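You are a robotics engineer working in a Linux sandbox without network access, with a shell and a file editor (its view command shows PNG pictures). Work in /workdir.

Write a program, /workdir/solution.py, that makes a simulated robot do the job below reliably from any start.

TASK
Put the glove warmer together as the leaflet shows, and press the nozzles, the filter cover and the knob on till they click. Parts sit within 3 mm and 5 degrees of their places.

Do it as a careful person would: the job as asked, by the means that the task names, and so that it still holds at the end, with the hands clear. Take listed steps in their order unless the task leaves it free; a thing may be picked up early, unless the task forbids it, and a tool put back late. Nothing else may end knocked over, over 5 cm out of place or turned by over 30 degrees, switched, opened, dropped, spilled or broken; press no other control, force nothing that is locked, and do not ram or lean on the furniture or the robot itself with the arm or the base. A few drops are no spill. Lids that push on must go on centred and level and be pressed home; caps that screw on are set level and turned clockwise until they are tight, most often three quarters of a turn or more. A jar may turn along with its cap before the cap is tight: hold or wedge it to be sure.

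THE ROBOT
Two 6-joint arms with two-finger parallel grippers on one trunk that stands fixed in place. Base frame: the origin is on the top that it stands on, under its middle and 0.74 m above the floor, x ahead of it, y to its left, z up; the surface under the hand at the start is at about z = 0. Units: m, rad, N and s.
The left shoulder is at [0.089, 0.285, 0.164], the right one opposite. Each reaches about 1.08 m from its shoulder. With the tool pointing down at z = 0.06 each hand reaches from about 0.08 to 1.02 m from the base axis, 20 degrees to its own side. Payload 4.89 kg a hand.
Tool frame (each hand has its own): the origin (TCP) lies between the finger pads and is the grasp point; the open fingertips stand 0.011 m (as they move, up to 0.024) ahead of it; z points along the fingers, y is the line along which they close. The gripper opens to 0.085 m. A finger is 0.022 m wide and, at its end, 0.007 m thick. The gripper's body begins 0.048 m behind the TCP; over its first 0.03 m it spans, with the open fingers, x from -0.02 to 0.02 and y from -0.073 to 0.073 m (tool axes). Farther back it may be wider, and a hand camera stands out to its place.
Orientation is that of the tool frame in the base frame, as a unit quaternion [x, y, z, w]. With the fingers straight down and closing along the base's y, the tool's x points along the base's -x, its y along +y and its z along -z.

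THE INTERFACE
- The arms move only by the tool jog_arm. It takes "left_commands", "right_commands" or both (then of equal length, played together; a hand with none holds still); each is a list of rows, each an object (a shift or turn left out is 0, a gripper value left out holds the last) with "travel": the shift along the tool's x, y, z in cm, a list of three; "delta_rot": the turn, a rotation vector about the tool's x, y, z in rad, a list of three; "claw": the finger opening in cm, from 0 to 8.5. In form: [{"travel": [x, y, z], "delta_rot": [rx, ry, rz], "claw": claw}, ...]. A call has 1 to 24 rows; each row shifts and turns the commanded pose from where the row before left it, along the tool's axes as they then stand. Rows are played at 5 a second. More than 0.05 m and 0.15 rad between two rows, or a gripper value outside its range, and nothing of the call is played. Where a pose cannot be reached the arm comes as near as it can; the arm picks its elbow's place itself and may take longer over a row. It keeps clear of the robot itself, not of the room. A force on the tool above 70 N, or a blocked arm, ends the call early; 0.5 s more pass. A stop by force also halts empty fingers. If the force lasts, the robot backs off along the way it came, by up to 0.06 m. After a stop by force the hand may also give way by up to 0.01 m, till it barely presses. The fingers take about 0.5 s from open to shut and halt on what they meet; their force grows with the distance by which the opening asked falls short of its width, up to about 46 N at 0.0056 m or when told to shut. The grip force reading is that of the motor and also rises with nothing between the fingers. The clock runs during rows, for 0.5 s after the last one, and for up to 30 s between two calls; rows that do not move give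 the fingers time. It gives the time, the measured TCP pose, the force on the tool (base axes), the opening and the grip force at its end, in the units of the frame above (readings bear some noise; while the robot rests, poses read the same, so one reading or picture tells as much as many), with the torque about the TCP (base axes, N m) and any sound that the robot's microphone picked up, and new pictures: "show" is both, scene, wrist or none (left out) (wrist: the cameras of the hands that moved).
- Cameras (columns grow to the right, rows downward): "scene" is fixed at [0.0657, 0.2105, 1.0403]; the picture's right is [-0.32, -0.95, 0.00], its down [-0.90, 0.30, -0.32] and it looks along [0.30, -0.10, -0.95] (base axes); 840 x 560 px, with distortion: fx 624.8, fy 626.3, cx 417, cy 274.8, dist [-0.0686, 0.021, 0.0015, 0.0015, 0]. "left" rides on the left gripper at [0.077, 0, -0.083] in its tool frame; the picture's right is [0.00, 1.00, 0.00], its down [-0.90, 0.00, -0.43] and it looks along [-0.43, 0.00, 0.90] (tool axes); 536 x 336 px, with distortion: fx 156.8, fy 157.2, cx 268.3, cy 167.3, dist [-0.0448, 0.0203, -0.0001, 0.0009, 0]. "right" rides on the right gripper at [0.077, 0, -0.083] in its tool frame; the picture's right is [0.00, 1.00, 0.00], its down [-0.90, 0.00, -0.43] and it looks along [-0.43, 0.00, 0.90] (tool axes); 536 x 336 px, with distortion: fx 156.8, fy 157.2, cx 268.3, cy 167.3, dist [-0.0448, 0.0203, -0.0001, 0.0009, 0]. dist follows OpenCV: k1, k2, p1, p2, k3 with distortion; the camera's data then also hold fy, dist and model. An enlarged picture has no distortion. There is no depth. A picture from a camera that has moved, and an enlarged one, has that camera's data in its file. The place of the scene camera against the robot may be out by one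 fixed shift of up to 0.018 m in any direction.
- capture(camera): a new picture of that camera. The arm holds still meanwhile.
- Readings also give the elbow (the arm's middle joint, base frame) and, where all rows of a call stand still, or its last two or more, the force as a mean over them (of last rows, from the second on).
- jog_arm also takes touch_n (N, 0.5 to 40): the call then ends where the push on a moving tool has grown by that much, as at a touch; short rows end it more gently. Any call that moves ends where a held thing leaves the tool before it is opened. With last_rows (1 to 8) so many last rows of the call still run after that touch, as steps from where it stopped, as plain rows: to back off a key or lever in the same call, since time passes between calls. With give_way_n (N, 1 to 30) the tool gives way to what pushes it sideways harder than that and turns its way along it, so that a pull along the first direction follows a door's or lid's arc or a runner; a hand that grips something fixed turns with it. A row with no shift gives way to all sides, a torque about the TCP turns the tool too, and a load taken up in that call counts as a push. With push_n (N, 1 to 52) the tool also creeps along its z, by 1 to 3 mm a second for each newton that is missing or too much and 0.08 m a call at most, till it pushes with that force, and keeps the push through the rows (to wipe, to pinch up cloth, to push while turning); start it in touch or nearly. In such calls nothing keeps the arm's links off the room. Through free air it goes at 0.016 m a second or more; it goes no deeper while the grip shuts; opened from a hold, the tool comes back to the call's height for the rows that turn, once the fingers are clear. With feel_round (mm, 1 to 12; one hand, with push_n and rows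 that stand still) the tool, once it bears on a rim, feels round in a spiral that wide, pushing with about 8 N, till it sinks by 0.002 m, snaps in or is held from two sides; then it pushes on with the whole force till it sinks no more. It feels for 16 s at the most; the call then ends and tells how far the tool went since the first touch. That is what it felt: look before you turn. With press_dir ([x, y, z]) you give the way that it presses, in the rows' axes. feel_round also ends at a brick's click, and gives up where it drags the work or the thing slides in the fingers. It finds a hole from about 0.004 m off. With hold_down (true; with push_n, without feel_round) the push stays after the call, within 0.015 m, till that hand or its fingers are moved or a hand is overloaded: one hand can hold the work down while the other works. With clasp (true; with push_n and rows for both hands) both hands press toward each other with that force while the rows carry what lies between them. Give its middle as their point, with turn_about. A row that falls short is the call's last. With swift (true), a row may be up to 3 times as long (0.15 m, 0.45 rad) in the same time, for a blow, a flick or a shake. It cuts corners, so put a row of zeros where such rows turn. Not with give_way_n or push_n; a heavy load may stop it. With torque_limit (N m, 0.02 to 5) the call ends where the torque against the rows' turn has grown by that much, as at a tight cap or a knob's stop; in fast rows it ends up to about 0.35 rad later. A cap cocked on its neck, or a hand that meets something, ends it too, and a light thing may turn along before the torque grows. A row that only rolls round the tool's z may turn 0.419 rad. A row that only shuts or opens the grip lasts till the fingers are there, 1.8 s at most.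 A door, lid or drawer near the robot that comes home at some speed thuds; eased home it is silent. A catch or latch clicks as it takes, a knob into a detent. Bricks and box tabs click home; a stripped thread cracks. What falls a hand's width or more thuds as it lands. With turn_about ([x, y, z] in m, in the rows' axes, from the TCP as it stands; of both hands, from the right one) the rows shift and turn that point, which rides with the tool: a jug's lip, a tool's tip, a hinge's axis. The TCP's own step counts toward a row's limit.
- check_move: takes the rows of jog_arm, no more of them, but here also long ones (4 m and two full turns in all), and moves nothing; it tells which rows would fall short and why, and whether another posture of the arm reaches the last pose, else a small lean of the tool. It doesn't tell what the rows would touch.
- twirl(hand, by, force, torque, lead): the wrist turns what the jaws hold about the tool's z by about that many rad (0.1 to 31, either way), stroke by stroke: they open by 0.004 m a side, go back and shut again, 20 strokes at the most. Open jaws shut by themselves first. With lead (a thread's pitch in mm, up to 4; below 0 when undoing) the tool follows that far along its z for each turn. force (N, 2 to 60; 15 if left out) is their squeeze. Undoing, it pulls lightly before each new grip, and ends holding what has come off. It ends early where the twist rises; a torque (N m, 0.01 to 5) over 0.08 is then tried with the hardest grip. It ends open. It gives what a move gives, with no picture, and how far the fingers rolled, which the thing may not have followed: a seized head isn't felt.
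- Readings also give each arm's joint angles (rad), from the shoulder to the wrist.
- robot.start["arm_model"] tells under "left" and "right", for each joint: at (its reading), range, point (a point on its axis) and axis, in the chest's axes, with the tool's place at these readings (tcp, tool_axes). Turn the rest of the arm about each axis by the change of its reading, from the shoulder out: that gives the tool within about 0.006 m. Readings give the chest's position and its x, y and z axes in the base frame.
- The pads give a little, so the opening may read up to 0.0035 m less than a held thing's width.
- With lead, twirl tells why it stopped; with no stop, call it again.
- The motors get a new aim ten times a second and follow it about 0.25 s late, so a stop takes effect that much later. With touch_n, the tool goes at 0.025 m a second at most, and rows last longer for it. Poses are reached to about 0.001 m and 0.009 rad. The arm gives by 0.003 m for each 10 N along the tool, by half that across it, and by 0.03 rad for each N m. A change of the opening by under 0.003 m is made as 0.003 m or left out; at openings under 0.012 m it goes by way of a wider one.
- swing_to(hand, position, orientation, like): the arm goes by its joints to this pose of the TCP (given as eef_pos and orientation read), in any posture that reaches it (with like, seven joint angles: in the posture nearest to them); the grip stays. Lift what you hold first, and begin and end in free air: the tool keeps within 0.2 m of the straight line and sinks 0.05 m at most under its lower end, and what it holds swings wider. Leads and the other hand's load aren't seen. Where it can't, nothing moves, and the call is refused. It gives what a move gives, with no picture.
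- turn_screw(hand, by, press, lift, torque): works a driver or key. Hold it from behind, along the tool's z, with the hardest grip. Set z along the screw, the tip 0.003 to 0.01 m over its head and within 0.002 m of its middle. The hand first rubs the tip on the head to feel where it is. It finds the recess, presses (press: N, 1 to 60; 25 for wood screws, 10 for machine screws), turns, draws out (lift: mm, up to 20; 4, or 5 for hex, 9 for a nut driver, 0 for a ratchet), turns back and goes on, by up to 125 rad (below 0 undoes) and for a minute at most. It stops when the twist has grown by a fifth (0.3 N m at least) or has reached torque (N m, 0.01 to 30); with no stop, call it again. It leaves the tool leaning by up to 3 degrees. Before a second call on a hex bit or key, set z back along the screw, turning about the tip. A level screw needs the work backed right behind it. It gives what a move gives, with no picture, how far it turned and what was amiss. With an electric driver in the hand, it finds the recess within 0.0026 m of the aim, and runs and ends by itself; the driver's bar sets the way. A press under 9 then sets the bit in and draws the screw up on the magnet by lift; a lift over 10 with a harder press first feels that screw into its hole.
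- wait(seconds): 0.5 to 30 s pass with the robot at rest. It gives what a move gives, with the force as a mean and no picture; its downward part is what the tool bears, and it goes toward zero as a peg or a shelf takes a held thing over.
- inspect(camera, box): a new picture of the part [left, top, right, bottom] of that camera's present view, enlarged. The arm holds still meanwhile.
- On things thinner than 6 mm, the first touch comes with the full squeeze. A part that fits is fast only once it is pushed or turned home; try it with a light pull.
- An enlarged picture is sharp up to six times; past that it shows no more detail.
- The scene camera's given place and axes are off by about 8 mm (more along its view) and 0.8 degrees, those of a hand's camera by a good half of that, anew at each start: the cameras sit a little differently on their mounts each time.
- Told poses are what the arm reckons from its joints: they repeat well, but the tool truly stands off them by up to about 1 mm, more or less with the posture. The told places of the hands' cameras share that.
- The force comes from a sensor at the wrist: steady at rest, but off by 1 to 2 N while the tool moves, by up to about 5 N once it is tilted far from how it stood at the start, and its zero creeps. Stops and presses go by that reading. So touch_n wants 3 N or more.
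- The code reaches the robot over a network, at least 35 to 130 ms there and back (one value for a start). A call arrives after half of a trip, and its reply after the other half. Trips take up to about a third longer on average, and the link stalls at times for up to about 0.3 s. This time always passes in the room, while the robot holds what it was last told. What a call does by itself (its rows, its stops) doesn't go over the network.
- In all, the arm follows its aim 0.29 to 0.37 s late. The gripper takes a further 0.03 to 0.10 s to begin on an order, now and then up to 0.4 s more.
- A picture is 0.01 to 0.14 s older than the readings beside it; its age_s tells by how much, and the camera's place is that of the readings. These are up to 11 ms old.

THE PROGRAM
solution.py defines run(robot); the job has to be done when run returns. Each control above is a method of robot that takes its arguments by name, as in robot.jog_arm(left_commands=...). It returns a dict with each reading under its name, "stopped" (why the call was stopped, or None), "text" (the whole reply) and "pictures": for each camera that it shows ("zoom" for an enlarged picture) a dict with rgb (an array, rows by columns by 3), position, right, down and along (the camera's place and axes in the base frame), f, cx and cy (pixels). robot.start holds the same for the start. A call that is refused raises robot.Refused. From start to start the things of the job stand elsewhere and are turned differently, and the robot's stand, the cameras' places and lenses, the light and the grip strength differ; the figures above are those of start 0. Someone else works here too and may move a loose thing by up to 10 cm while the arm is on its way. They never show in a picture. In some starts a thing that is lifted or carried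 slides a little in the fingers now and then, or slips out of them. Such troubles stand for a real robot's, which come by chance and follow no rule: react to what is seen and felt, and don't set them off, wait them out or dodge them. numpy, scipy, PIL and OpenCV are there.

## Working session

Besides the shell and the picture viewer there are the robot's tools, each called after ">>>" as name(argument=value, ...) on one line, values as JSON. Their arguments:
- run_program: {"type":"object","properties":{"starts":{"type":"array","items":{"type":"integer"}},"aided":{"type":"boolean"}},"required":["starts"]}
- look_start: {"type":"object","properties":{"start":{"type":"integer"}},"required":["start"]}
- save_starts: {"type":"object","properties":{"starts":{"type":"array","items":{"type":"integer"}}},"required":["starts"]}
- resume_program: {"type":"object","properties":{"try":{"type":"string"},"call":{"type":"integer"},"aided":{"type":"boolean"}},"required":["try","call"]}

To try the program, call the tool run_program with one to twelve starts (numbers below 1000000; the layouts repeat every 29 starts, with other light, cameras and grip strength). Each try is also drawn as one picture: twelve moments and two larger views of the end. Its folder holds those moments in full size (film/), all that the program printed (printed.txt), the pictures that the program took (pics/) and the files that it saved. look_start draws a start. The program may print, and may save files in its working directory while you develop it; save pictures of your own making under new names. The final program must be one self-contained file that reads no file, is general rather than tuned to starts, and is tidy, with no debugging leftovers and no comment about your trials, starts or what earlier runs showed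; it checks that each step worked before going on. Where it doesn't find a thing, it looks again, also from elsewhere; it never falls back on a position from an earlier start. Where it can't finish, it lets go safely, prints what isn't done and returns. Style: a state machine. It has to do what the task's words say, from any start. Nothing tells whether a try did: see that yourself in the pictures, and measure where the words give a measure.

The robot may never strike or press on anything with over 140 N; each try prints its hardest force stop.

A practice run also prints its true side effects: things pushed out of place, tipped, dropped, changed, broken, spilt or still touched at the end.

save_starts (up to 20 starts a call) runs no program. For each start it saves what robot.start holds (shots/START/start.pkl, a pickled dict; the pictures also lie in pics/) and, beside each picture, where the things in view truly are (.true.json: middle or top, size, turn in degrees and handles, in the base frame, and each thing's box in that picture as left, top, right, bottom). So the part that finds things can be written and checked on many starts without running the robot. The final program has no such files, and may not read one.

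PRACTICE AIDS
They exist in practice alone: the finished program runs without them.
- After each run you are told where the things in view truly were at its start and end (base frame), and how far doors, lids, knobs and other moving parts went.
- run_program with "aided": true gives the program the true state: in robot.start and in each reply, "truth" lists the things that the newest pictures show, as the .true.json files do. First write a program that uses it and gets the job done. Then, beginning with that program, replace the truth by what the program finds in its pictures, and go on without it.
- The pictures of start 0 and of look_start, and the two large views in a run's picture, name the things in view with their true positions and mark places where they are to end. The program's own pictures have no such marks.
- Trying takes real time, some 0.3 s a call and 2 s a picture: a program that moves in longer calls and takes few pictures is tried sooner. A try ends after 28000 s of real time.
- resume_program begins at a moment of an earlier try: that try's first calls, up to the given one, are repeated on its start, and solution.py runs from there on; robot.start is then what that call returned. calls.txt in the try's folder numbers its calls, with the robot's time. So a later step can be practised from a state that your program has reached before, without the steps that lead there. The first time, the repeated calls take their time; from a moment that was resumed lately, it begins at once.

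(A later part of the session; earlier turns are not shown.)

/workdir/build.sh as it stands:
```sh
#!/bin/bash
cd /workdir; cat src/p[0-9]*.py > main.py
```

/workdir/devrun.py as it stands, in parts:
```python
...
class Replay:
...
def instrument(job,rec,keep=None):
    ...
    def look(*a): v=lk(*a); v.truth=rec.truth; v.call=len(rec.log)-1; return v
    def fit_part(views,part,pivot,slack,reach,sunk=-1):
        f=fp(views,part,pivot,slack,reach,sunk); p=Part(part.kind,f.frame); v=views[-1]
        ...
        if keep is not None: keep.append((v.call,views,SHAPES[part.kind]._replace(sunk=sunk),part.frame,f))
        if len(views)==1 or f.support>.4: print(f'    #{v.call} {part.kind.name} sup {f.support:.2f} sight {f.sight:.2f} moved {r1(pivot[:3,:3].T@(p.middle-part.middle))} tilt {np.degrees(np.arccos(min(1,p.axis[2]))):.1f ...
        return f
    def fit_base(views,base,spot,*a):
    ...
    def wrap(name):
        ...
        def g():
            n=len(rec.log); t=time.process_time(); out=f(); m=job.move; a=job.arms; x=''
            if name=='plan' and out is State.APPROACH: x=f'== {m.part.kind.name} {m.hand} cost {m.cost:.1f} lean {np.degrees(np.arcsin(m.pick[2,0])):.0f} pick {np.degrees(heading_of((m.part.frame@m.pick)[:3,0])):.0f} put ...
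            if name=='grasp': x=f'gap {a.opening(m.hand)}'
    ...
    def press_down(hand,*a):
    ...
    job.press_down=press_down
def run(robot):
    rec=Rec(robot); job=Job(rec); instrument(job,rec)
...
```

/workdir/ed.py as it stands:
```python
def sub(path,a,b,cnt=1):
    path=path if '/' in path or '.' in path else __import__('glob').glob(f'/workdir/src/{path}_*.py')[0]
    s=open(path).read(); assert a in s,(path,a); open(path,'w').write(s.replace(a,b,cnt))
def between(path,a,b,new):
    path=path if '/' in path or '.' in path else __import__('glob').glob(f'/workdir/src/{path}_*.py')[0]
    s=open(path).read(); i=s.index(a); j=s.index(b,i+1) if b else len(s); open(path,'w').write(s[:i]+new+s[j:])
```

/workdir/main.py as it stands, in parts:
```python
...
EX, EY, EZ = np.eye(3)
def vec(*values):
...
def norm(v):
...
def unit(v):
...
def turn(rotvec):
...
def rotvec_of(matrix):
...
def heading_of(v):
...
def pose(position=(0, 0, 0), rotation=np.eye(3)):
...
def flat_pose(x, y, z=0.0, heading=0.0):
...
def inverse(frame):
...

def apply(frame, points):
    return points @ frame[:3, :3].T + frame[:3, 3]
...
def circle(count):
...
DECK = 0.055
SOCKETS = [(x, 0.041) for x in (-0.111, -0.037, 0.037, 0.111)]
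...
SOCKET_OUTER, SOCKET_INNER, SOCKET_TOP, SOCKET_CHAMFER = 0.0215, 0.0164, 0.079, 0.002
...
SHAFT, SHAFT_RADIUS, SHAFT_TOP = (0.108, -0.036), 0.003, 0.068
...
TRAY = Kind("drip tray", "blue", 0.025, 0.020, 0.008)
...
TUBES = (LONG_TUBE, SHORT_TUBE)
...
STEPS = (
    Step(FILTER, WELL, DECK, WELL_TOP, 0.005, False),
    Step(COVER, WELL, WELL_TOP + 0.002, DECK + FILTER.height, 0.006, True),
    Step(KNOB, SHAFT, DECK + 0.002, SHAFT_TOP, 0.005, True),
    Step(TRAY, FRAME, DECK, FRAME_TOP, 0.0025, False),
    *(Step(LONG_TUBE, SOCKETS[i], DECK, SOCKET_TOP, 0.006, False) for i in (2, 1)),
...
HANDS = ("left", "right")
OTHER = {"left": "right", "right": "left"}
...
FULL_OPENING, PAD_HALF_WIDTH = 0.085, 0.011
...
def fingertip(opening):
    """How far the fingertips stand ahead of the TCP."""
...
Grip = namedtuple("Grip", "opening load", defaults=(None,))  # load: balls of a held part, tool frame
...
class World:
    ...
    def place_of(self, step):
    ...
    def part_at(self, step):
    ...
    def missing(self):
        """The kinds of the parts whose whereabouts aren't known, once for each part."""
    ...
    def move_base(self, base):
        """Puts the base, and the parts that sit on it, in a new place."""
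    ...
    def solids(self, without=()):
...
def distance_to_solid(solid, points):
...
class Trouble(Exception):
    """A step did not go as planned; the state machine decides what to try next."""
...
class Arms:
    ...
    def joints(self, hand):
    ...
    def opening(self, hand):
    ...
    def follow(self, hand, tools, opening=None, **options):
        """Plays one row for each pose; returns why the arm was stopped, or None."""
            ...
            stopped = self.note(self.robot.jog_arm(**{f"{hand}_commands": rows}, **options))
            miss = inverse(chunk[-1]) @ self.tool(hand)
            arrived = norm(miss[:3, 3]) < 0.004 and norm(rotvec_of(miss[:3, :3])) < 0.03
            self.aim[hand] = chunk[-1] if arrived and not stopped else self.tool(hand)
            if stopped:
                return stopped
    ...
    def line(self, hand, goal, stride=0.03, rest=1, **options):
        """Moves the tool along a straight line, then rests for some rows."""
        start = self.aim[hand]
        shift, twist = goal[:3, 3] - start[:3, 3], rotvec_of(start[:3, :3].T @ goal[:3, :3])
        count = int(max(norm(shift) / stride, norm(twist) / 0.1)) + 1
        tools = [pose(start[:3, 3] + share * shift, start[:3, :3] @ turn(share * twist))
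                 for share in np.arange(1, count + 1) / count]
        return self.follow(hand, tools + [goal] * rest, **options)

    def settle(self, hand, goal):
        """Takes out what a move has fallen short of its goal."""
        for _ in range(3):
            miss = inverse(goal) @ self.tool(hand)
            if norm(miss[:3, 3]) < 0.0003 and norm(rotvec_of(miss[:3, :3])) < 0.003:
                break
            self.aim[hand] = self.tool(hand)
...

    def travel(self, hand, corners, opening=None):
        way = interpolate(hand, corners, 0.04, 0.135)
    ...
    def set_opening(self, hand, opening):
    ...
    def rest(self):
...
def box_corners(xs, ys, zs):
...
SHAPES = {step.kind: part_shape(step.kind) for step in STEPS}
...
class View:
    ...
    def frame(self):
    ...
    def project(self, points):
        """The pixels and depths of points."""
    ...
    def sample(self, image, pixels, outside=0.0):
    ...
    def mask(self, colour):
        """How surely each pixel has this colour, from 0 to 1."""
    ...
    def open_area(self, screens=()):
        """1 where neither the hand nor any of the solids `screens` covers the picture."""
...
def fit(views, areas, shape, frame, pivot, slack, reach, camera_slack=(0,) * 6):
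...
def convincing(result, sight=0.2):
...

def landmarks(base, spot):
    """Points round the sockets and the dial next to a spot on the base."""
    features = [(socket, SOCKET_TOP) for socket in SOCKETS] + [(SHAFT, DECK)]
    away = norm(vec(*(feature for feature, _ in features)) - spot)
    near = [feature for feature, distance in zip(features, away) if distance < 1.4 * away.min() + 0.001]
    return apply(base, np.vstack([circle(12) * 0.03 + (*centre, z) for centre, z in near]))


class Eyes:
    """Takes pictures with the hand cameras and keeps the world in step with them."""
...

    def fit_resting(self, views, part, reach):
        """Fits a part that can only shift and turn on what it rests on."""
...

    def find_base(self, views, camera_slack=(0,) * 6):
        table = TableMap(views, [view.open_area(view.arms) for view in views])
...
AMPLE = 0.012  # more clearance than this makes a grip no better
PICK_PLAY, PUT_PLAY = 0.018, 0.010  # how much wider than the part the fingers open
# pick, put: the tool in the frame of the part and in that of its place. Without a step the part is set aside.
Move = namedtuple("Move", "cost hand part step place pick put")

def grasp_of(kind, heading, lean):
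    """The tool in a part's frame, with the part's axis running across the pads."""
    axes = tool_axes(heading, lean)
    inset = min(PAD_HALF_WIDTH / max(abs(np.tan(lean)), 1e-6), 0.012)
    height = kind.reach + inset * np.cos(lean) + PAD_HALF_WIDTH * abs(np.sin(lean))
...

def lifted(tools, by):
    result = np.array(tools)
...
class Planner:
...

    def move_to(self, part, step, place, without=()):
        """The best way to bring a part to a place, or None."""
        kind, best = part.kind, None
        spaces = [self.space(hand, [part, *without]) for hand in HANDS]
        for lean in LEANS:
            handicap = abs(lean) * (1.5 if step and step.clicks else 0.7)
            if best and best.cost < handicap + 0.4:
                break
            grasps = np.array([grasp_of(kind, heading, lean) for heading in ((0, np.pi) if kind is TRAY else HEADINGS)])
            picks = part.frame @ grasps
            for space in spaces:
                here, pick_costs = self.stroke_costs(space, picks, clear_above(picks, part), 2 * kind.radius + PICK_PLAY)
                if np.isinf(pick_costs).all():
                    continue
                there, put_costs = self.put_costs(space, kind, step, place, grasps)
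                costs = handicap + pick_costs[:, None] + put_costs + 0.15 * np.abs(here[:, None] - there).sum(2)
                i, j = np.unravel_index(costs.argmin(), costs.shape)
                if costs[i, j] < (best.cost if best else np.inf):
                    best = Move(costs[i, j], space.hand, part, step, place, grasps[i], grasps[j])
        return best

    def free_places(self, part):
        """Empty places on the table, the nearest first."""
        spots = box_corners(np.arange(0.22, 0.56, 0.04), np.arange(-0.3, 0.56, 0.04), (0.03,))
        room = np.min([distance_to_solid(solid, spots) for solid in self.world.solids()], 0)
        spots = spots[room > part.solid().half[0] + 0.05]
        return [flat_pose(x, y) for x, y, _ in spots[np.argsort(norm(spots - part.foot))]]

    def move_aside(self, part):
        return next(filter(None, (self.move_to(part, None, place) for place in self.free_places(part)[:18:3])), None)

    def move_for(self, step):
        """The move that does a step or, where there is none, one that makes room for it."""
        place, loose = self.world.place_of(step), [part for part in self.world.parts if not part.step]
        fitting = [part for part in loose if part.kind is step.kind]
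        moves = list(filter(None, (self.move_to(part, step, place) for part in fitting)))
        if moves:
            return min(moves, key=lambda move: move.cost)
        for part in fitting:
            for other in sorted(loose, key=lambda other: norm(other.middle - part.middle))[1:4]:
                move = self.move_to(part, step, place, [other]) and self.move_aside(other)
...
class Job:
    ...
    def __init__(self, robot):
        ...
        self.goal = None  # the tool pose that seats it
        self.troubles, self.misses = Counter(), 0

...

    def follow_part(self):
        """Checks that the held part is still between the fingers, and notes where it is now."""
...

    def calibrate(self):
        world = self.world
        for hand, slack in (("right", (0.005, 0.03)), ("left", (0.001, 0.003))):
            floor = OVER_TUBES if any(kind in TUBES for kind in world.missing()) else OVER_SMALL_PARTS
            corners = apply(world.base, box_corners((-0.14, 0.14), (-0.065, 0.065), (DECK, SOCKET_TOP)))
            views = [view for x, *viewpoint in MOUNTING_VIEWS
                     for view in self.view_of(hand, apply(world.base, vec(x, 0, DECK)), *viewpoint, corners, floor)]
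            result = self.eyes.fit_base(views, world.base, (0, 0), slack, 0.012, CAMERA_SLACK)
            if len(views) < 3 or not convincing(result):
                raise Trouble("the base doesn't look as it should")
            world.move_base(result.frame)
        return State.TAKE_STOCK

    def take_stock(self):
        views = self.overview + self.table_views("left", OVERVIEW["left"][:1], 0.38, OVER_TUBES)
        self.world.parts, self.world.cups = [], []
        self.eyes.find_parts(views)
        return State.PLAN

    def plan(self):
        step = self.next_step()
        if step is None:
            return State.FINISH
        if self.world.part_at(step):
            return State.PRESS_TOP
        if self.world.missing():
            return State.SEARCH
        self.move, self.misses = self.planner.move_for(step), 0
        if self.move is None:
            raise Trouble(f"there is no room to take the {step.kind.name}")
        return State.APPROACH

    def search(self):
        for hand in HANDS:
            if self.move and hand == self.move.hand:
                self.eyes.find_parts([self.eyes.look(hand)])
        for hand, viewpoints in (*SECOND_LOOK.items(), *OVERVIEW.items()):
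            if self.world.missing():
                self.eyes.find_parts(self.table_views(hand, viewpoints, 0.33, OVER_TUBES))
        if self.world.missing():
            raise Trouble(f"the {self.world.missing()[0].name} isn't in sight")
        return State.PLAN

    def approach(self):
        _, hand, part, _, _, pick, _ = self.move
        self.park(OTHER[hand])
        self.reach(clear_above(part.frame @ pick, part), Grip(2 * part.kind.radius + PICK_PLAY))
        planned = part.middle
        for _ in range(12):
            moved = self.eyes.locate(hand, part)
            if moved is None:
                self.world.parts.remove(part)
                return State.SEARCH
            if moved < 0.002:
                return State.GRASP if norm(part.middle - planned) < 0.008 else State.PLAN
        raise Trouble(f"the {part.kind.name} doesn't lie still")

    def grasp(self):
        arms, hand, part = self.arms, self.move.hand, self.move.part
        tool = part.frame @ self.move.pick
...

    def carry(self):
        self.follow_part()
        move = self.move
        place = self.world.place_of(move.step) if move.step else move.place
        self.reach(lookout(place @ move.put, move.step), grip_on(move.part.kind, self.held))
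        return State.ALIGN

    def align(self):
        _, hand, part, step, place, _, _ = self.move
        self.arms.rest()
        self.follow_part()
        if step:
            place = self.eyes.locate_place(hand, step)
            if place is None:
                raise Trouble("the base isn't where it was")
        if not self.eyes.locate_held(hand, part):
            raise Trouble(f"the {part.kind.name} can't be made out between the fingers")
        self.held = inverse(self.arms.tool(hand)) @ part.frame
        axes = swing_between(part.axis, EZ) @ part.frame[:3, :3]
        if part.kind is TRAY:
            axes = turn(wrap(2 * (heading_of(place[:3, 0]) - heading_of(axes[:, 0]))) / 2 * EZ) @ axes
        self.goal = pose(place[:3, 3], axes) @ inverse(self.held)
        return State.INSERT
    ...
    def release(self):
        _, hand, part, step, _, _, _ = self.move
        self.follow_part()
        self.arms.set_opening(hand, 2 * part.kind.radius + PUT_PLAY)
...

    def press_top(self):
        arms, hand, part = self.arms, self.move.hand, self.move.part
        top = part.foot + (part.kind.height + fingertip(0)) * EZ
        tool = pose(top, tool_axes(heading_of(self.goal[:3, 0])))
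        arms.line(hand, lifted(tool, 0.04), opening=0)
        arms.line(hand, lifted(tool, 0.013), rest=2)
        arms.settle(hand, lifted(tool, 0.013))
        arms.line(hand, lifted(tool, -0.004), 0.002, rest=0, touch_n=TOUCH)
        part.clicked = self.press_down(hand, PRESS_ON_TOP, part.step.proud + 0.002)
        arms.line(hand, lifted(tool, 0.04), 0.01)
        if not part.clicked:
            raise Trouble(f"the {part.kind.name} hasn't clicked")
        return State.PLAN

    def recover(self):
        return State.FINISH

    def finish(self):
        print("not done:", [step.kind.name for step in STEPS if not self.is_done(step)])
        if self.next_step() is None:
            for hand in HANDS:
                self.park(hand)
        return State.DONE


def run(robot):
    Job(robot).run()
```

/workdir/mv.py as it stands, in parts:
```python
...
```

```bash
cd /workdir; python - <<'E'
from ed import *
between('p3','''            miss = inverse(chunk[-1])''','''            if stopped:''','''            # Each move ends a little off by chance, so only half of a small miss is put down to the arm's sag.
            near = np.all(np.less(gap_between(chunk[-1], self.tool(hand)), (0.004, 0.03)))
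            self.aim[hand] = blend(chunk[-1], self.tool(hand), 0.5 if near and not stopped else 1)
''')
between('p3','''        start = self.aim[hand]
        shift''','''    def travel(''','''        start = self.aim[hand]
        distance, angle = gap_between(start, goal)
        count = int(max(distance / stride, angle / 0.1)) + 1
        tools = [blend(start, goal, share) for share in np.arange(1, count + 1) / count]
        return self.follow(hand, tools + [goal] * rest, **options)

    def settle(self, hand, goal):
        """Takes out what a move has fallen short of its goal."""
        for _ in range(3):
            if np.any(np.greater(gap_between(goal, self.tool(hand)), (0.0008, 0.007))):
                self.line(hand, goal, rest=2)

''')
sub('p1','''def apply(''','''def gap_between(a, b):
    """The distance and the angle between two frames."""
    return norm((b - a)[:3, 3]), norm(rotvec_of(a[:3, :3].T @ b[:3, :3]))


def blend(a, b, share):
    return pose((a + share * (b - a))[:3, 3], a[:3, :3] @ turn(share * rotvec_of(a[:3, :3].T @ b[:3, :3])))


def apply(''')
between('p5','def landmarks','class Eyes','''def landmarks(base, spot):
    """Points round the sockets next to a spot on the base, and round the dial if that is the spot."""
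    away = norm(vec(*SOCKETS) - spot)
    near = [(*socket, SOCKET_TOP) for socket, distance in zip(SOCKETS, away) if distance <= 1.35 * away.min()]
    return apply(base, np.vstack([circle(12) * 0.03 + centre for centre in near + [(*SHAFT, DECK)] * (spot == SHAFT)]))


''')
between('p5','    def fit_part','    def fit_resting','''    def area_for(self, view, part):
        """The part of a view where nothing stands in front of a part."""
        nearer = part.middle + 0.002 * unit(view.eye - part.middle)
        return view.open_area([solid for solid in self.world.solids([part]) + view.arms
                               if distance_to_solid(solid, nearer) < distance_to_solid(solid, part.middle)])

    def fit_part(self, views, part, pivot, slack, reach, sunk=-1):
        areas = [self.area_for(view, part) for view in views]
        return fit(views, areas, SHAPES[part.kind]._replace(sunk=sunk), part.frame, pivot, slack, reach)

''')
sub('p5','''    def find_base(''','''    def is_gone(self, view, part):
        """Whether the view plainly shows something else where a part should be."""
        pixels = view.project(apply(part.frame, box_corners(*[np.linspace(-0.6, 0.6, 5) * part.kind.radius] * 2,
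                                                            np.linspace(0.3, 0.8, 4) * part.kind.height)))[0]
        seen = view.sample(self.area_for(view, part), pixels) > 0.99
        return (seen.mean() > 0.5 and view.sample(view.mask(part.kind.colour), pixels)[seen].mean() < 0.25
                and not convincing(self.fit_resting([view], part, 0.006)))

    def base_is_gone(self, view):
        result = self.fit_base([view], self.world.base, (0, 0), (0.003, 0.01), 0.006)
        return result.sight > 0.15 and result.support < 0.3

    def follow_base(self, views):
        """Finds a base that has been moved; False if the views don't show it."""
        base = self.find_base(views)
        if base is not None:
            self.world.move_base(base)
        return base is not None

    def find_base(''')
between('p6','# pick, put','def grasp_of','''# pick: the tool in the part's frame. A move without a step sets the part aside, at `place`.
Move = namedtuple("Move", "cost hand part step place pick")


''')
between('p6','    def move_to','    def free_places','''    def move_to(self, part, step, place, without=()):
        """The best way to bring a part to a place, or None."""
        kind, best = part.kind, None
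        spaces = [self.space(hand, [part, *without]) for hand in HANDS]
        for lean in LEANS:
            handicap = abs(lean) * (1.5 if step and step.clicks else 0.7)
            if best and best.cost < handicap + 0.4:
                break
            grasps = like_grasps(kind, grasp_of(kind, lean))
            picks = part.frame @ grasps
            for space in spaces:
                here, pick_costs = self.stroke_costs(space, picks, clear_above(picks, part), 2 * kind.radius + PICK_PLAY)
                if np.isinf(pick_costs).all():
                    continue
                there, put_costs = self.put_costs(space, kind, step, place, grasps)
                costs = handicap + pick_costs[:, None] + put_costs + JOINT_COST * np.abs(here[:, None] - there).sum(2)
                if costs.min() < (best.cost if best else np.inf):
                    best = Move(costs.min(), space.hand, part, step, place, grasps[costs.min(1).argmin()])
        return best

    def put_for(self, move, held, joints):
        """The best tool pose to bring a held part to its place, from the posture `joints`, or None."""
        place = self.world.place_of(move.step) if move.step else move.place
        grasps = like_grasps(move.part.kind, inverse(held))
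        there, costs = self.put_costs(self.space(move.hand, [move.part]), move.part.kind, move.step, place, grasps)
        costs += JOINT_COST * np.abs(there - joints).sum(1)
        return place @ grasps[costs.argmin()] if np.isfinite(costs).any() else None

    def top_press(self, part, joints):
        """The best hand and tool pose to press on a part's top with shut fingers, or None."""
        top, choices = part.foot + part.kind.height * EZ, []
        for hand in HANDS:
            for lean in np.radians((0, 15, -15)):
                tools = np.array([pose(top - fingertip(0) * axes[:, 2], axes)
                                  for axes in (tool_axes(heading, lean) for heading in HEADINGS)])
                there, costs = self.stroke_costs(self.space(hand, [part]), tools, lifted(tools, 0.04), 0)
                costs += 4 * abs(lean) + JOINT_COST * np.abs(there - joints[hand]).sum(1)
                choices.append((costs.min(), hand, tools[costs.argmin()]))
        cost, hand, tool = min(choices, key=lambda choice: choice[0])
        return (hand, tool) if np.isfinite(cost) else None

''')
sub('p6','''def grasp_of(kind, heading, lean):''','''def grasp_of(kind, lean):''')
sub('p6','''    axes = tool_axes(heading, lean)
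    inset''','''    axes = tool_axes(0, lean)
    inset''')
sub('p6','''def lifted(''','''def like_grasps(kind, grasp):
    """A grasp turned about the part's axis in all the ways that leave the part looking the same."""
    return np.array([flat_pose(0, 0, 0, heading) @ grasp for heading in ((0, np.pi) if kind is TRAY else HEADINGS)])


def lifted(''')
sub('p6','PICK_PLAY, PUT_PLAY =','JOINT_COST = 0.15  # for each radian that the joints have to go\nPICK_PLAY, PUT_PLAY =')
sub('p6','''        spots = spots[room > part''','''        spots = spots[room > part''')

sub('p7','''    def follow_part(''','''    def review(self, hand):
        """Looks round from where a hand is; returns whether anything has been moved."""
        world, view = self.world, self.eyes.look(hand)
        if self.eyes.base_is_gone(view):
            self.base_lost = not self.eyes.follow_base([view])
            return True
        gone = [part for part in world.parts if not part.step and self.eyes.is_gone(view, part)]
        world.parts = [part for part in world.parts if part not in gone]
        return bool(gone)

    def follow_part(''')
sub('p7','''        self.troubles, self.misses = Counter(), 0''','''        self.calibrated = self.base_lost = False
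        self.troubles, self.misses = Counter(), 0''')
between('p7','    def calibrate','    def take_stock','''    def calibrate(self):
        world = self.world
        floor = OVER_TUBES if any(kind in TUBES for kind in world.missing()) else OVER_SMALL_PARTS
        for hand, slack in (("right", (0.005, 0.03)), ("left", (0.001, 0.003))):
            camera, views = self.eyes.cameras[hand], []
            corners = apply(world.base, box_corners((-0.14, 0.14), (-0.065, 0.065), (DECK, SOCKET_TOP)))
            for x, *viewpoint in MOUNTING_VIEWS:
                views += self.view_of(hand, apply(world.base, vec(x, 0, DECK)), *viewpoint, corners, floor)
                result = views and self.eyes.fit_base(views[-1:], world.base, (0, 0), (0.01, 0.02), 0.014)
                if result and (result.support < 0.2 or norm((result.frame - world.base)[:3, 3]) > 0.015):
                    raise Trouble("the base has been moved")
            before = camera.correction
            result = self.eyes.fit_base(views, world.base, (0, 0), slack, 0.012, CAMERA_SLACK) if len(views) > 2 else None
            if result is None or result.support < 0.78:
                camera.correction = before
                raise Trouble("the views of the base don't agree")
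            world.move_base(result.frame)
        self.calibrated = True
        return State.TAKE_STOCK

''')
between('p7','    def plan(','    def grasp(','''    def plan(self):
        step = self.next_step()
        if step is None:
            return State.FINISH
        if self.base_lost or self.world.missing():
            return State.SEARCH
        if self.world.part_at(step):
            return State.PRESS_TOP
        self.move, self.misses = self.planner.move_for(step), 0
        if self.move is None:
            raise Trouble(f"there is no room to take the {step.kind.name}")
        return State.APPROACH

    def search(self):
        """Looks for what is lost: from where the hand is, then from more and more places."""
        def found_in(views):
            self.base_lost = self.base_lost and not self.eyes.follow_base(views)
            if not self.base_lost:
                self.eyes.find_parts(views)
            return not self.base_lost and not self.world.missing()

        if self.move and found_in([self.eyes.look(self.move.hand)]):
            return State.PLAN
        hands = sorted(HANDS, key=lambda hand: not self.move or hand != self.move.hand)
        for viewpoints in (SECOND_LOOK, OVERVIEW):
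            for hand in hands:
                if found_in(self.table_views(hand, viewpoints[hand], 0.33, OVER_TUBES)):
                    return State.PLAN
        raise Trouble(f"the {'base' if self.base_lost else self.world.missing()[0].name} isn't in sight")

    def approach(self):
        hand, part = self.move.hand, self.move.part
        self.park(OTHER[hand])
        self.reach(clear_above(part.frame @ self.move.pick, part), Grip(2 * part.kind.radius + PICK_PLAY))
        if self.review(hand):
            return State.PLAN
        planned = part.middle
        for _ in range(12):
            moved = self.eyes.locate(hand, part)
            if moved is None:
                self.world.parts.remove(part)
                raise Trouble(f"the {part.kind.name} isn't where it was")
            if moved < 0.003:
                return State.GRASP if norm(part.middle - planned) < 0.008 else State.PLAN
        raise Trouble(f"the {part.kind.name} doesn't lie still")

''')
between('p7','    def carry(','        if not self.eyes.locate_held','''    def carry(self):
        self.follow_part()
        move = self.move
        put = self.planner.put_for(move, self.held, self.arms.joints(move.hand))
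        if put is None:
            raise Trouble(f"there is no room to put the {move.part.kind.name} down")
        self.reach(lookout(put, move.step), grip_on(move.part.kind, self.held))
        return State.ALIGN

    def align(self):
        _, hand, part, step, place, _ = self.move
        self.arms.rest()
        self.follow_part()
        if step:
            place = self.eyes.locate_place(hand, step)
            if place is None:
                self.misses += 1
                if self.misses > 3 or not self.eyes.follow_base([self.eyes.look(hand)]):
                    self.base_lost = True
                    raise Trouble("the base isn't where it was")
                return State.CARRY
''')
sub('p7','''        _, hand, part, step, _, _, _ = self.move
        self.follow_part()''','''        _, hand, part, step, _, _ = self.move
        self.follow_part()''')
sub('p7','_, hand, part, step, _, _, _ =','_, hand, part, step, _, _ =')
between('p7','    def press_top','def run(robot)','''    def press_top(self):
        arms, part = self.arms, self.world.part_at(self.next_step())
        choice = self.planner.top_press(part, {hand: arms.joints(hand) for hand in HANDS})
        if choice is None:
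            raise Trouble(f"there is no room to press the {part.kind.name}")
        hand, tool = choice
        self.move = Move(0, hand, part, part.step, None, None)
        self.park(OTHER[hand])
        self.reach(lifted(tool, 0.04), Grip(arms.opening(hand)))
        arms.set_opening(hand, 0)
        arms.line(hand, lifted(tool, part.step.proud + 0.004), rest=2)
        arms.settle(hand, lifted(tool, part.step.proud + 0.004))
        arms.line(hand, lifted(tool, -0.004), 0.002, rest=0, touch_n=TOUCH)
        part.clicked = self.press_down(hand, PRESS_ON_TOP, (arms.tool(hand) - tool)[2, 3] + 0.005)
        arms.line(hand, lifted(tool, 0.04), 0.01, opening=None)
        if not part.clicked:
            raise Trouble(f"the {part.kind.name} hasn't clicked")
        arms.set_opening(hand, FULL_OPENING)
        return State.VERIFY

    def recover(self):
        if not self.calibrated:
            for hand in HANDS:
                self.arms.line(hand, lifted(self.arms.tool(hand), 0.03))
                self.park(hand)
            self.world.parts, self.world.cups = [], []
            return State.SURVEY
        return State.FINISH

    def finish(self):
        print("not done:", [step.kind.name for step in STEPS if not self.is_done(step)])
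        if self.next_step() is None:
            for hand in HANDS:
                self.park(hand)
        return State.DONE


''')
sub('devrun.py''',''' put {np.degrees(heading_of((m.place@m.put)[:3,0])):.0f}''','')
sub('devrun.py','''        if len(views)==1 or f.support>.4: print''','''        if len(views)==1 or .35<f.support<.6: print''')
E
./build.sh; python t4.py 0 27 2>&1 | tail -3
```

```text
0  l40/1.9 l10/1.7 r0/1.6 r0/1.1[aside teal nozzle [ 0.38 -0.22]] l10/1.4 l0/0.2 l0/0.3 l0/0.4 l20/0.9 l0/0.8 r0/0.8 r0/1.6 l0/1.4 12.0
27  l70/4.3 l-20/2.2 r0/1.5 l10/1.4 l-10/0.4 l-10/0.5 l20/1.0 l40/1.5 l0/0.8 l0/0.8 l20/1.8 -- 8.1
```

>>> run_program(starts=[4,17], aided=true)

```text
start 4: the program ran to its end; ended at 433 s after 284 calls; force stops 0; side effects: none; picture: runs/017_start4/film.png
truly, at the start (base frame, m): warmer base middle [0.261, 0.149, 0.04], turned -79.0 degrees; short tube middle [0.215, 0.386, 0.056], turned -94.0 degrees; long tube middle [0.413, 0.371, 0.083], turned -94.0 degrees; long tube middle [0.347, 0.376, 0.083], turned -94.0 degrees; short tube middle [0.281, 0.381, 0.056], turned -94.0 degrees; air filter middle [0.232, 0.515, 0.014], turned -91.0 degrees; drip tray middle [0.419, -0.068, 0.01], turned -92.0 degrees; nozzle middle [0.111, -0.095, 0.024], turned -122.0 degrees; nozzle middle [0.191, -0.056, 0.03], turned -62.0 degrees; nozzle middle [0.312, -0.141, 0.03], turned -90.0 degrees; nozzle middle [0.291, -0.072, 0.024], turned -77.0 degrees; filter cover middle [0.37, 0.519, 0.01], turned -68.0 degrees; timer knob middle [0.484, -0.132, 0.01], turned -111.0 degrees; leaflet middle [0.569, 0.142, 0.133], turned -89.0 degrees; tube holder middle [0.314, 0.379, 0.011], turned -94.0 degrees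; leaflet middle [0.851, 0.15, 0.133], turned 90.0 degrees
truly, at the end (base frame, m): warmer base middle [0.261, 0.149, 0.04], turned -79.0 degrees; short tube middle [0.282, 0.266, 0.105], turned -73.0 degrees; long tube middle [0.309, 0.12, 0.132], turned -134.0 degrees; long tube middle [0.295, 0.193, 0.132], turned -134.0 degrees; short tube middle [0.323, 0.048, 0.105], turned -152.0 degrees; drip tray middle [0.226, 0.135, 0.065], turned -79.0 degrees; nozzle middle [0.111, -0.095, 0.024], turned -122.0 degrees; nozzle middle [0.191, -0.056, 0.03], turned -62.0 degrees; nozzle middle [0.296, 0.193, 0.226], turned -58.0 degrees; nozzle middle [0.291, -0.072, 0.024], turned -77.0 degrees; filter cover middle [0.208, 0.241, 0.079], turned -138.0 degrees; timer knob middle [0.246, 0.036, 0.067], turned -61.0 degrees; leaflet middle [0.569, 0.142, 0.133], turned -89.0 degrees; tube holder middle [0.314, 0.379, 0.011], turned -94.0 degrees
verify: the orange nozzle is off its place
not done: ['orange nozzle', 'teal nozzle', 'teal nozzle']

start 17: the program ran to its end; ended at 275 s after 159 calls; force stops 0; side effects: none; picture: runs/017_start17/film.png
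truly, at the start (base frame, m): warmer base middle [0.323, 0.16, 0.04], turned -97.0 degrees; short tube middle [0.23, 0.392, 0.056], turned -89.0 degrees; long tube middle [0.428, 0.396, 0.083], turned -89.0 degrees; long tube middle [0.362, 0.395, 0.083], turned -89.0 degrees; short tube middle [0.296, 0.394, 0.056], turned -89.0 degrees; air filter middle [0.264, 0.518, 0.014], turned -58.0 degrees; drip tray middle [0.472, -0.076, 0.01], turned -61.0 degrees; nozzle middle [0.138, -0.134, 0.024], turned -65.0 degrees; nozzle middle [0.107, -0.038, 0.03], turned -102.0 degrees; nozzle middle [0.319, -0.13, 0.03], turned -64.0 degrees; nozzle middle [0.343, -0.061, 0.024], turned -97.0 degrees; filter cover middle [0.383, 0.519, 0.01], turned -83.0 degrees; timer knob middle [0.408, -0.183, 0.01], turned -74.0 degrees
truly, at the end (base frame, m): warmer base middle [0.323, 0.16, 0.04], turned -97.0 degrees; short tube middle [0.23, 0.392, 0.056], turned -89.0 degrees; long tube middle [0.428, 0.396, 0.083], turned -89.0 degrees; long tube middle [0.362, 0.395, 0.083], turned -89.0 degrees; short tube middle [0.296, 0.394, 0.056], turned -89.0 degrees; air filter middle [0.299, 0.262, 0.069], turned -125.0 degrees; drip tray middle [0.426, -0.141, 0.01], turned -59.0 degrees; nozzle middle [0.138, -0.134, 0.024], turned -65.0 degrees; nozzle middle [0.107, -0.038, 0.03], turned -102.0 degrees; nozzle middle [0.319, -0.13, 0.03], turned -64.0 degrees; nozzle middle [0.343, -0.061, 0.024], turned -97.0 degrees; filter cover middle [0.299, 0.263, 0.079], turned -130.0 degrees; timer knob middle [0.275, 0.056, 0.067], turned -25.0 degrees; leaflet middle [0.603, 0.25, 0.133], turned -96.0 degrees
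grasp: the fingers haven't taken the drip tray
not done: ['drip tray', 'long tube', 'long tube', 'short tube', 'short tube', 'orange nozzle', 'orange nozzle', 'teal nozzle', 'teal nozzle']
```

```bash
cd /workdir; ./pr.sh 017_start4 | sed -n '/== timer/,$p' | grep -v 'moved .* sight 1.00 xx' | cut -c1-150 | sed 's/ tilt 0.0//; s/sight/s/; s/cpu [0-9.]* //'; ./pr.sh 017_start17 | tail -12 | cut -c1-150; python mv.py 017_start17 'drip tray' | tail -5
```

```text
plan [102-101] t=170.7 == timer knob right cost 1.6 lean 0 pick -130 at [ 0.482 -0.132  0.   ] 
    #105 base(1) sup 1.00 s 0.26 moved -1.0 0.9 yaw -79.36 | err -0.8 0.2 yaw -79.0
    #107 timer knob sup 0.90 s 1.00 moved 0.6 0.2 0.0 | err -1.3 -0.2 0.0 tilt 0
grasp [108-111] t=192.2 gap 0.0315
    #115 base(1) sup 0.99 s 0.45 moved -0.7 0.8 yaw -79.35 | err -0.4 0.1 yaw -79.0
    #117 timer knob sup 0.91 s 0.65 moved -1.1 0.5 0.3 tilt 0.7 | err -0.5 0.1 -0.2 tilt 0
insert [118-121] t=205.1 off 0.2 -0.1 0.9 rot 0.1 -0.2 -0.0 F [0.2 0.6 1.3] -> PRESS
   >> 127 211.7 None snap
    peak [-0.7, -0.8, 27.5] at 0.2 -0.2 -1.3 end 0.2 -0.2 -1.3 7 True
press [122-128] t=213.6 off 0.4 -0.3 -0.4 rot 0.5 -0.3 -0.0 F [-0.1  0.9  1.1] -> RELEASE
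    #132 timer knob sup 1.00 s 1.00 moved -0.2 0.0 0.0 | err -1.0 0.3 0.0 tilt 0
plan [133-132] t=217.3 == drip tray left cost 1.3 lean 0 pick 88 at [ 0.414 -0.069  0.   ] 
    #136 base(1) sup 0.98 s 0.26 moved 0.9 -0.8 yaw -79.46 | err 0.5 -0.7 yaw -79.0
    #138 drip tray sup 0.90 s 1.00 moved 4.2 -0.3 0.0 | err -0.5 -1.1 0.0 tilt 0
    #140 drip tray sup 0.99 s 1.00 moved -0.0 -0.1 0.0 | err -0.5 -1.2 0.0 tilt 0
grasp [141-145] t=241.8 gap 0.05
    #149 base(1) sup 0.70 s 0.42 moved 0.5 -1.1 yaw -79.30 | err 0.1 -0.9 yaw -79.0
    #151 drip tray sup 1.00 s 0.72 moved -0.6 -0.5 0.8 tilt 0.6 | err -0.6 -1.7 -0.1 tilt 0
insert [152-154] t=252.7 off -0.3 -0.0 0.0 rot 0.1 -0.1 0.1 F [0.2 0.2 0.6] -> RELEASE
    #158 drip tray sup 0.98 s 1.00 moved -0.4 0.8 0.0 | err -0.2 -0.9 0.0 tilt 0
plan [159-158] t=256.3 == long tube left cost 0.2 lean 0 pick -170 at [0.412 0.37  0.006] 
    #161 base(1) sup 0.94 s 0.57 moved -0.0 -0.5 yaw -79.29 | err 0.0 -1.4 yaw -79.0
    #163 long tube sup 0.77 s 1.00 moved 0.7 -0.3 0.0 | err -0.7 -1.0 0.0 tilt 0
grasp [164-170] t=274.5 gap 0.0309
    #174 base(1) sup 0.98 s 0.35 moved 0.1 0.3 yaw -79.23 | err 0.2 -0.7 yaw -79.0
    #176 long tube sup 0.81 s 0.69 moved 1.2 -0.6 -1.9 tilt 0.4 | err -1.6 0.5 2.2 tilt 0
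insert [177-179] t=287.0 off 0.2 0.1 2.0 rot 0.2 0.2 -0.0 F [-0.3  0.5  0.3] -> RELEASE
    #183 long tube sup 0.83 s 1.00 moved 1.0 0.1 0.0 | err 0.3 -1.2 0.0 tilt 0
plan [184-183] t=290.9 == long tube left cost 0.2 lean 0 pick -170 at [0.346 0.375 0.006] 
    #186 base(1) sup 0.95 s 0.46 moved 0.2 -0.9 yaw -79.17 | err 0.4 -1.6 yaw -79.0
    #188 long tube sup 0.75 s 1.00 moved 0.8 0.3 0.0 | err -0.4 -0.9 0.0 tilt 0
grasp [189-192] t=304.2 gap 0.0309
    #196 base(1) sup 0.99 s 0.34 moved -0.1 -0.1 yaw -79.24 | err 0.1 -0.7 yaw -79.0
    #198 long tube sup 0.72 s 0.69 moved 1.3 -0.7 -1.3 tilt 0.2 | err -1.8 0.8 1.2 tilt 0
    #198 long tube sup 0.47 s 0.61 moved 3.9 -1.0 -9.4 tilt 0.6 | err -4.2 1.8 9.3 tilt 0
    #198 long tube sup 0.71 s 0.26 moved 19.8 -4.8 -69.9 tilt 1.3 | err -19.9 6.6 69.8 tilt 0
insert [199-201] t=316.3 off 0.2 -0.1 1.7 rot 0.2 0.1 -0.0 F [-0.7  0.   0.9] -> RELEASE
    #205 long tube sup 0.77 s 1.00 moved 0.3 -0.6 0.0 | err -0.2 -1.3 0.0 tilt 0
plan [206-205] t=320.2 == short tube left cost 0.7 lean 10 pick -160 at [0.279 0.381 0.006] 
    #208 base(1) sup 0.93 s 0.23 moved -0.0 -0.2 yaw -79.19 | err 0.1 -0.9 yaw -79.0
    #210 short tube sup 0.86 s 1.00 moved 1.3 -0.6 0.0 | err -0.3 -0.8 -0.5 tilt 0
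grasp [211-215] t=336.5 gap 0.0313
    #219 base(1) sup 0.92 s 0.26 moved -0.0 -0.2 yaw -79.25 | err 0.1 -0.9 yaw -79.0
    #221 short tube sup 0.82 s 0.72 moved 0.8 -1.0 -2.0 tilt 0.3 | err -1.2 0.0 2.1 tilt 0
insert [222-225] t=351.6 off -0.2 0.2 2.0 rot -0.1 -0.2 -0.0 F [-0.7 -0.5  0.8] -> RELEASE
    #229 short tube sup 0.84 s 1.00 moved 0.4 0.0 0.0 | err -0.5 -1.3 -0.5 tilt 0
plan [230-229] t=355.4 == short tube left cost 1.1 lean 30 pick 180 at [0.214 0.385 0.006] 
    #232 base(1) sup 0.00 s 0.00 moved 0.0 0.0 yaw -79.25 | err 0.1 -0.9 yaw -79.0
    #234 short tube sup 0.98 s 1.00 moved 1.3 0.1 0.0 | err -0.1 -0.7 -0.5 tilt 0
grasp [235-238] t=370.6 gap 0.0319
    #242 base(1) sup 0.98 s 0.30 moved -0.4 0.3 yaw -79.20 | err -0.2 -0.7 yaw -79.0
    #244 short tube sup 0.94 s 0.78 moved 1.4 -0.7 -1.0 tilt 0.9 | err -0.6 -1.0 1.5 tilt 0
insert [245-248] t=383.8 off -0.0 -0.0 1.8 rot -0.1 0.1 -0.0 F [-1.9 -1.1  0.7] -> RELEASE
    #252 short tube sup 0.96 s 1.00 moved 0.7 0.3 0.0 | err -1.0 -0.7 -0.5 tilt 0
plan [253-252] t=387.7 == orange nozzle left cost 0.9 lean 0 pick 130 at [ 0.31  -0.142  0.   ] 
    #255 base(1) sup 1.00 s 0.04 moved -0.1 -0.5 yaw -79.23 | err -0.3 -1.2 yaw -79.0
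    #257 orange nozzle sup 0.88 s 1.00 moved 1.5 -0.3 0.0 | err -0.8 -1.3 0.0 tilt 0
grasp [258-263] t=407.5 gap 0.0376
    #267 long tube sup 0.90 s 0.96 moved 0.9 0.6 0.0 | err 0.3 -0.6 0.0 tilt 0
    #269 orange nozzle sup 0.63 s 0.53 moved 0.9 -0.7 0.2 tilt 0.2 | err -0.3 -0.7 -0.5 tilt 0
    #269 orange nozzle sup 0.70 s 0.51 moved 1.9 -0.7 -0.6 tilt 1.6 | err -1.3 -0.3 0.3 tilt 0
    #269 orange nozzle sup 0.70 s 0.56 moved 9.6 -0.9 -3.4 tilt 15.6 | err -8.6 2.0 3.1 tilt 0
insert [270-272] t=419.5 off -0.3 -0.1 6.4 rot -0.1 -0.1 -0.0 F [ 0.1  0.1 -1.4] -> PRESS
   >> 279 427.2 None snap
    peak [-1.8, 1.7, 19.4] at 0.3 0.0 -3.8 end 0.1 -0.5 -7.0 8 True
press [273-280] t=428.9 off -0.2 -0.5 -0.8 rot 0.1 0.1 -0.0 F [ 0.3 -0.2  0.2] -> RELEASE
    #284 orange nozzle sup 0.73 s 1.00 moved 1.8 -0.9 0.0 | err 1.1 -1.5 -1.0 tilt 3
verify: the orange nozzle is off its place
recover [285-284] t=433.1 
not done: ['orange nozzle', 'teal nozzle', 'teal nozzle']
finish [285-284] t=433.1 
plan [135-134] t=232.3 cpu 0.0 
   >> 144 246.5 None snap
    peak [-1.6, -5.0, 27.9] at -0.2 -0.4 -1.1 end -0.2 -0.4 -1.1 7 True
press_top [135-146] t=250.3 cpu 0.4 
    #148 timer knob sup 0.97 sight 1.00 moved -0.0 -1.1 0.0 tilt 0.0 | err -1.7 1.1 -0.0 tilt 0
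plan [149-148] t=251.4 cpu 0.4 == drip tray left cost 1.5 lean 0 pick 119 at [ 0.47  -0.076  0.   ] 
    #152 base(1) sup 0.00 sight 0.00 moved 0.0 0.0 yaw -96.59 | err -1.6 0.2 yaw -97.0
    #154 drip tray sup 0.97 sight 1.00 moved 2.0 -0.9 0.0 tilt 0.0 | err -0.0 -0.4 0.0 tilt 0
grasp: the fingers haven't taken the drip tray
recover [160-159] t=274.7 cpu 0.0 
not done: ['drip tray', 'long tube', 'long tube', 'short tube', 'short tube', 'orange nozzle', 'orange nozzle', 'teal nozzle', 'teal nozzle']
finish [160-159] t=274.7 cpu 0.0 
118 211.1 [0.472, -0.076, 0.01] -61.0 [0.7  0.42 0.42] [0.27 0.08 0.12]
134 232.3 [0.472, -0.076, 0.01] -61.0 [0.7  0.42 0.42] [0.27 0.06 0.11]
148 251.4 [0.472, -0.076, 0.01] -61.0 [0.7  0.42 0.42] [0.27 0.06 0.14]
152 263.6 [0.472, -0.076, 0.01] -61.0 [ 0.47 -0.08  0.09] [ 0.45 -0.5   0.35]
154 265.0 [0.472, -0.076, 0.01] -61.0 [ 0.47 -0.08  0.09] [ 0.45 -0.5   0.35]
```

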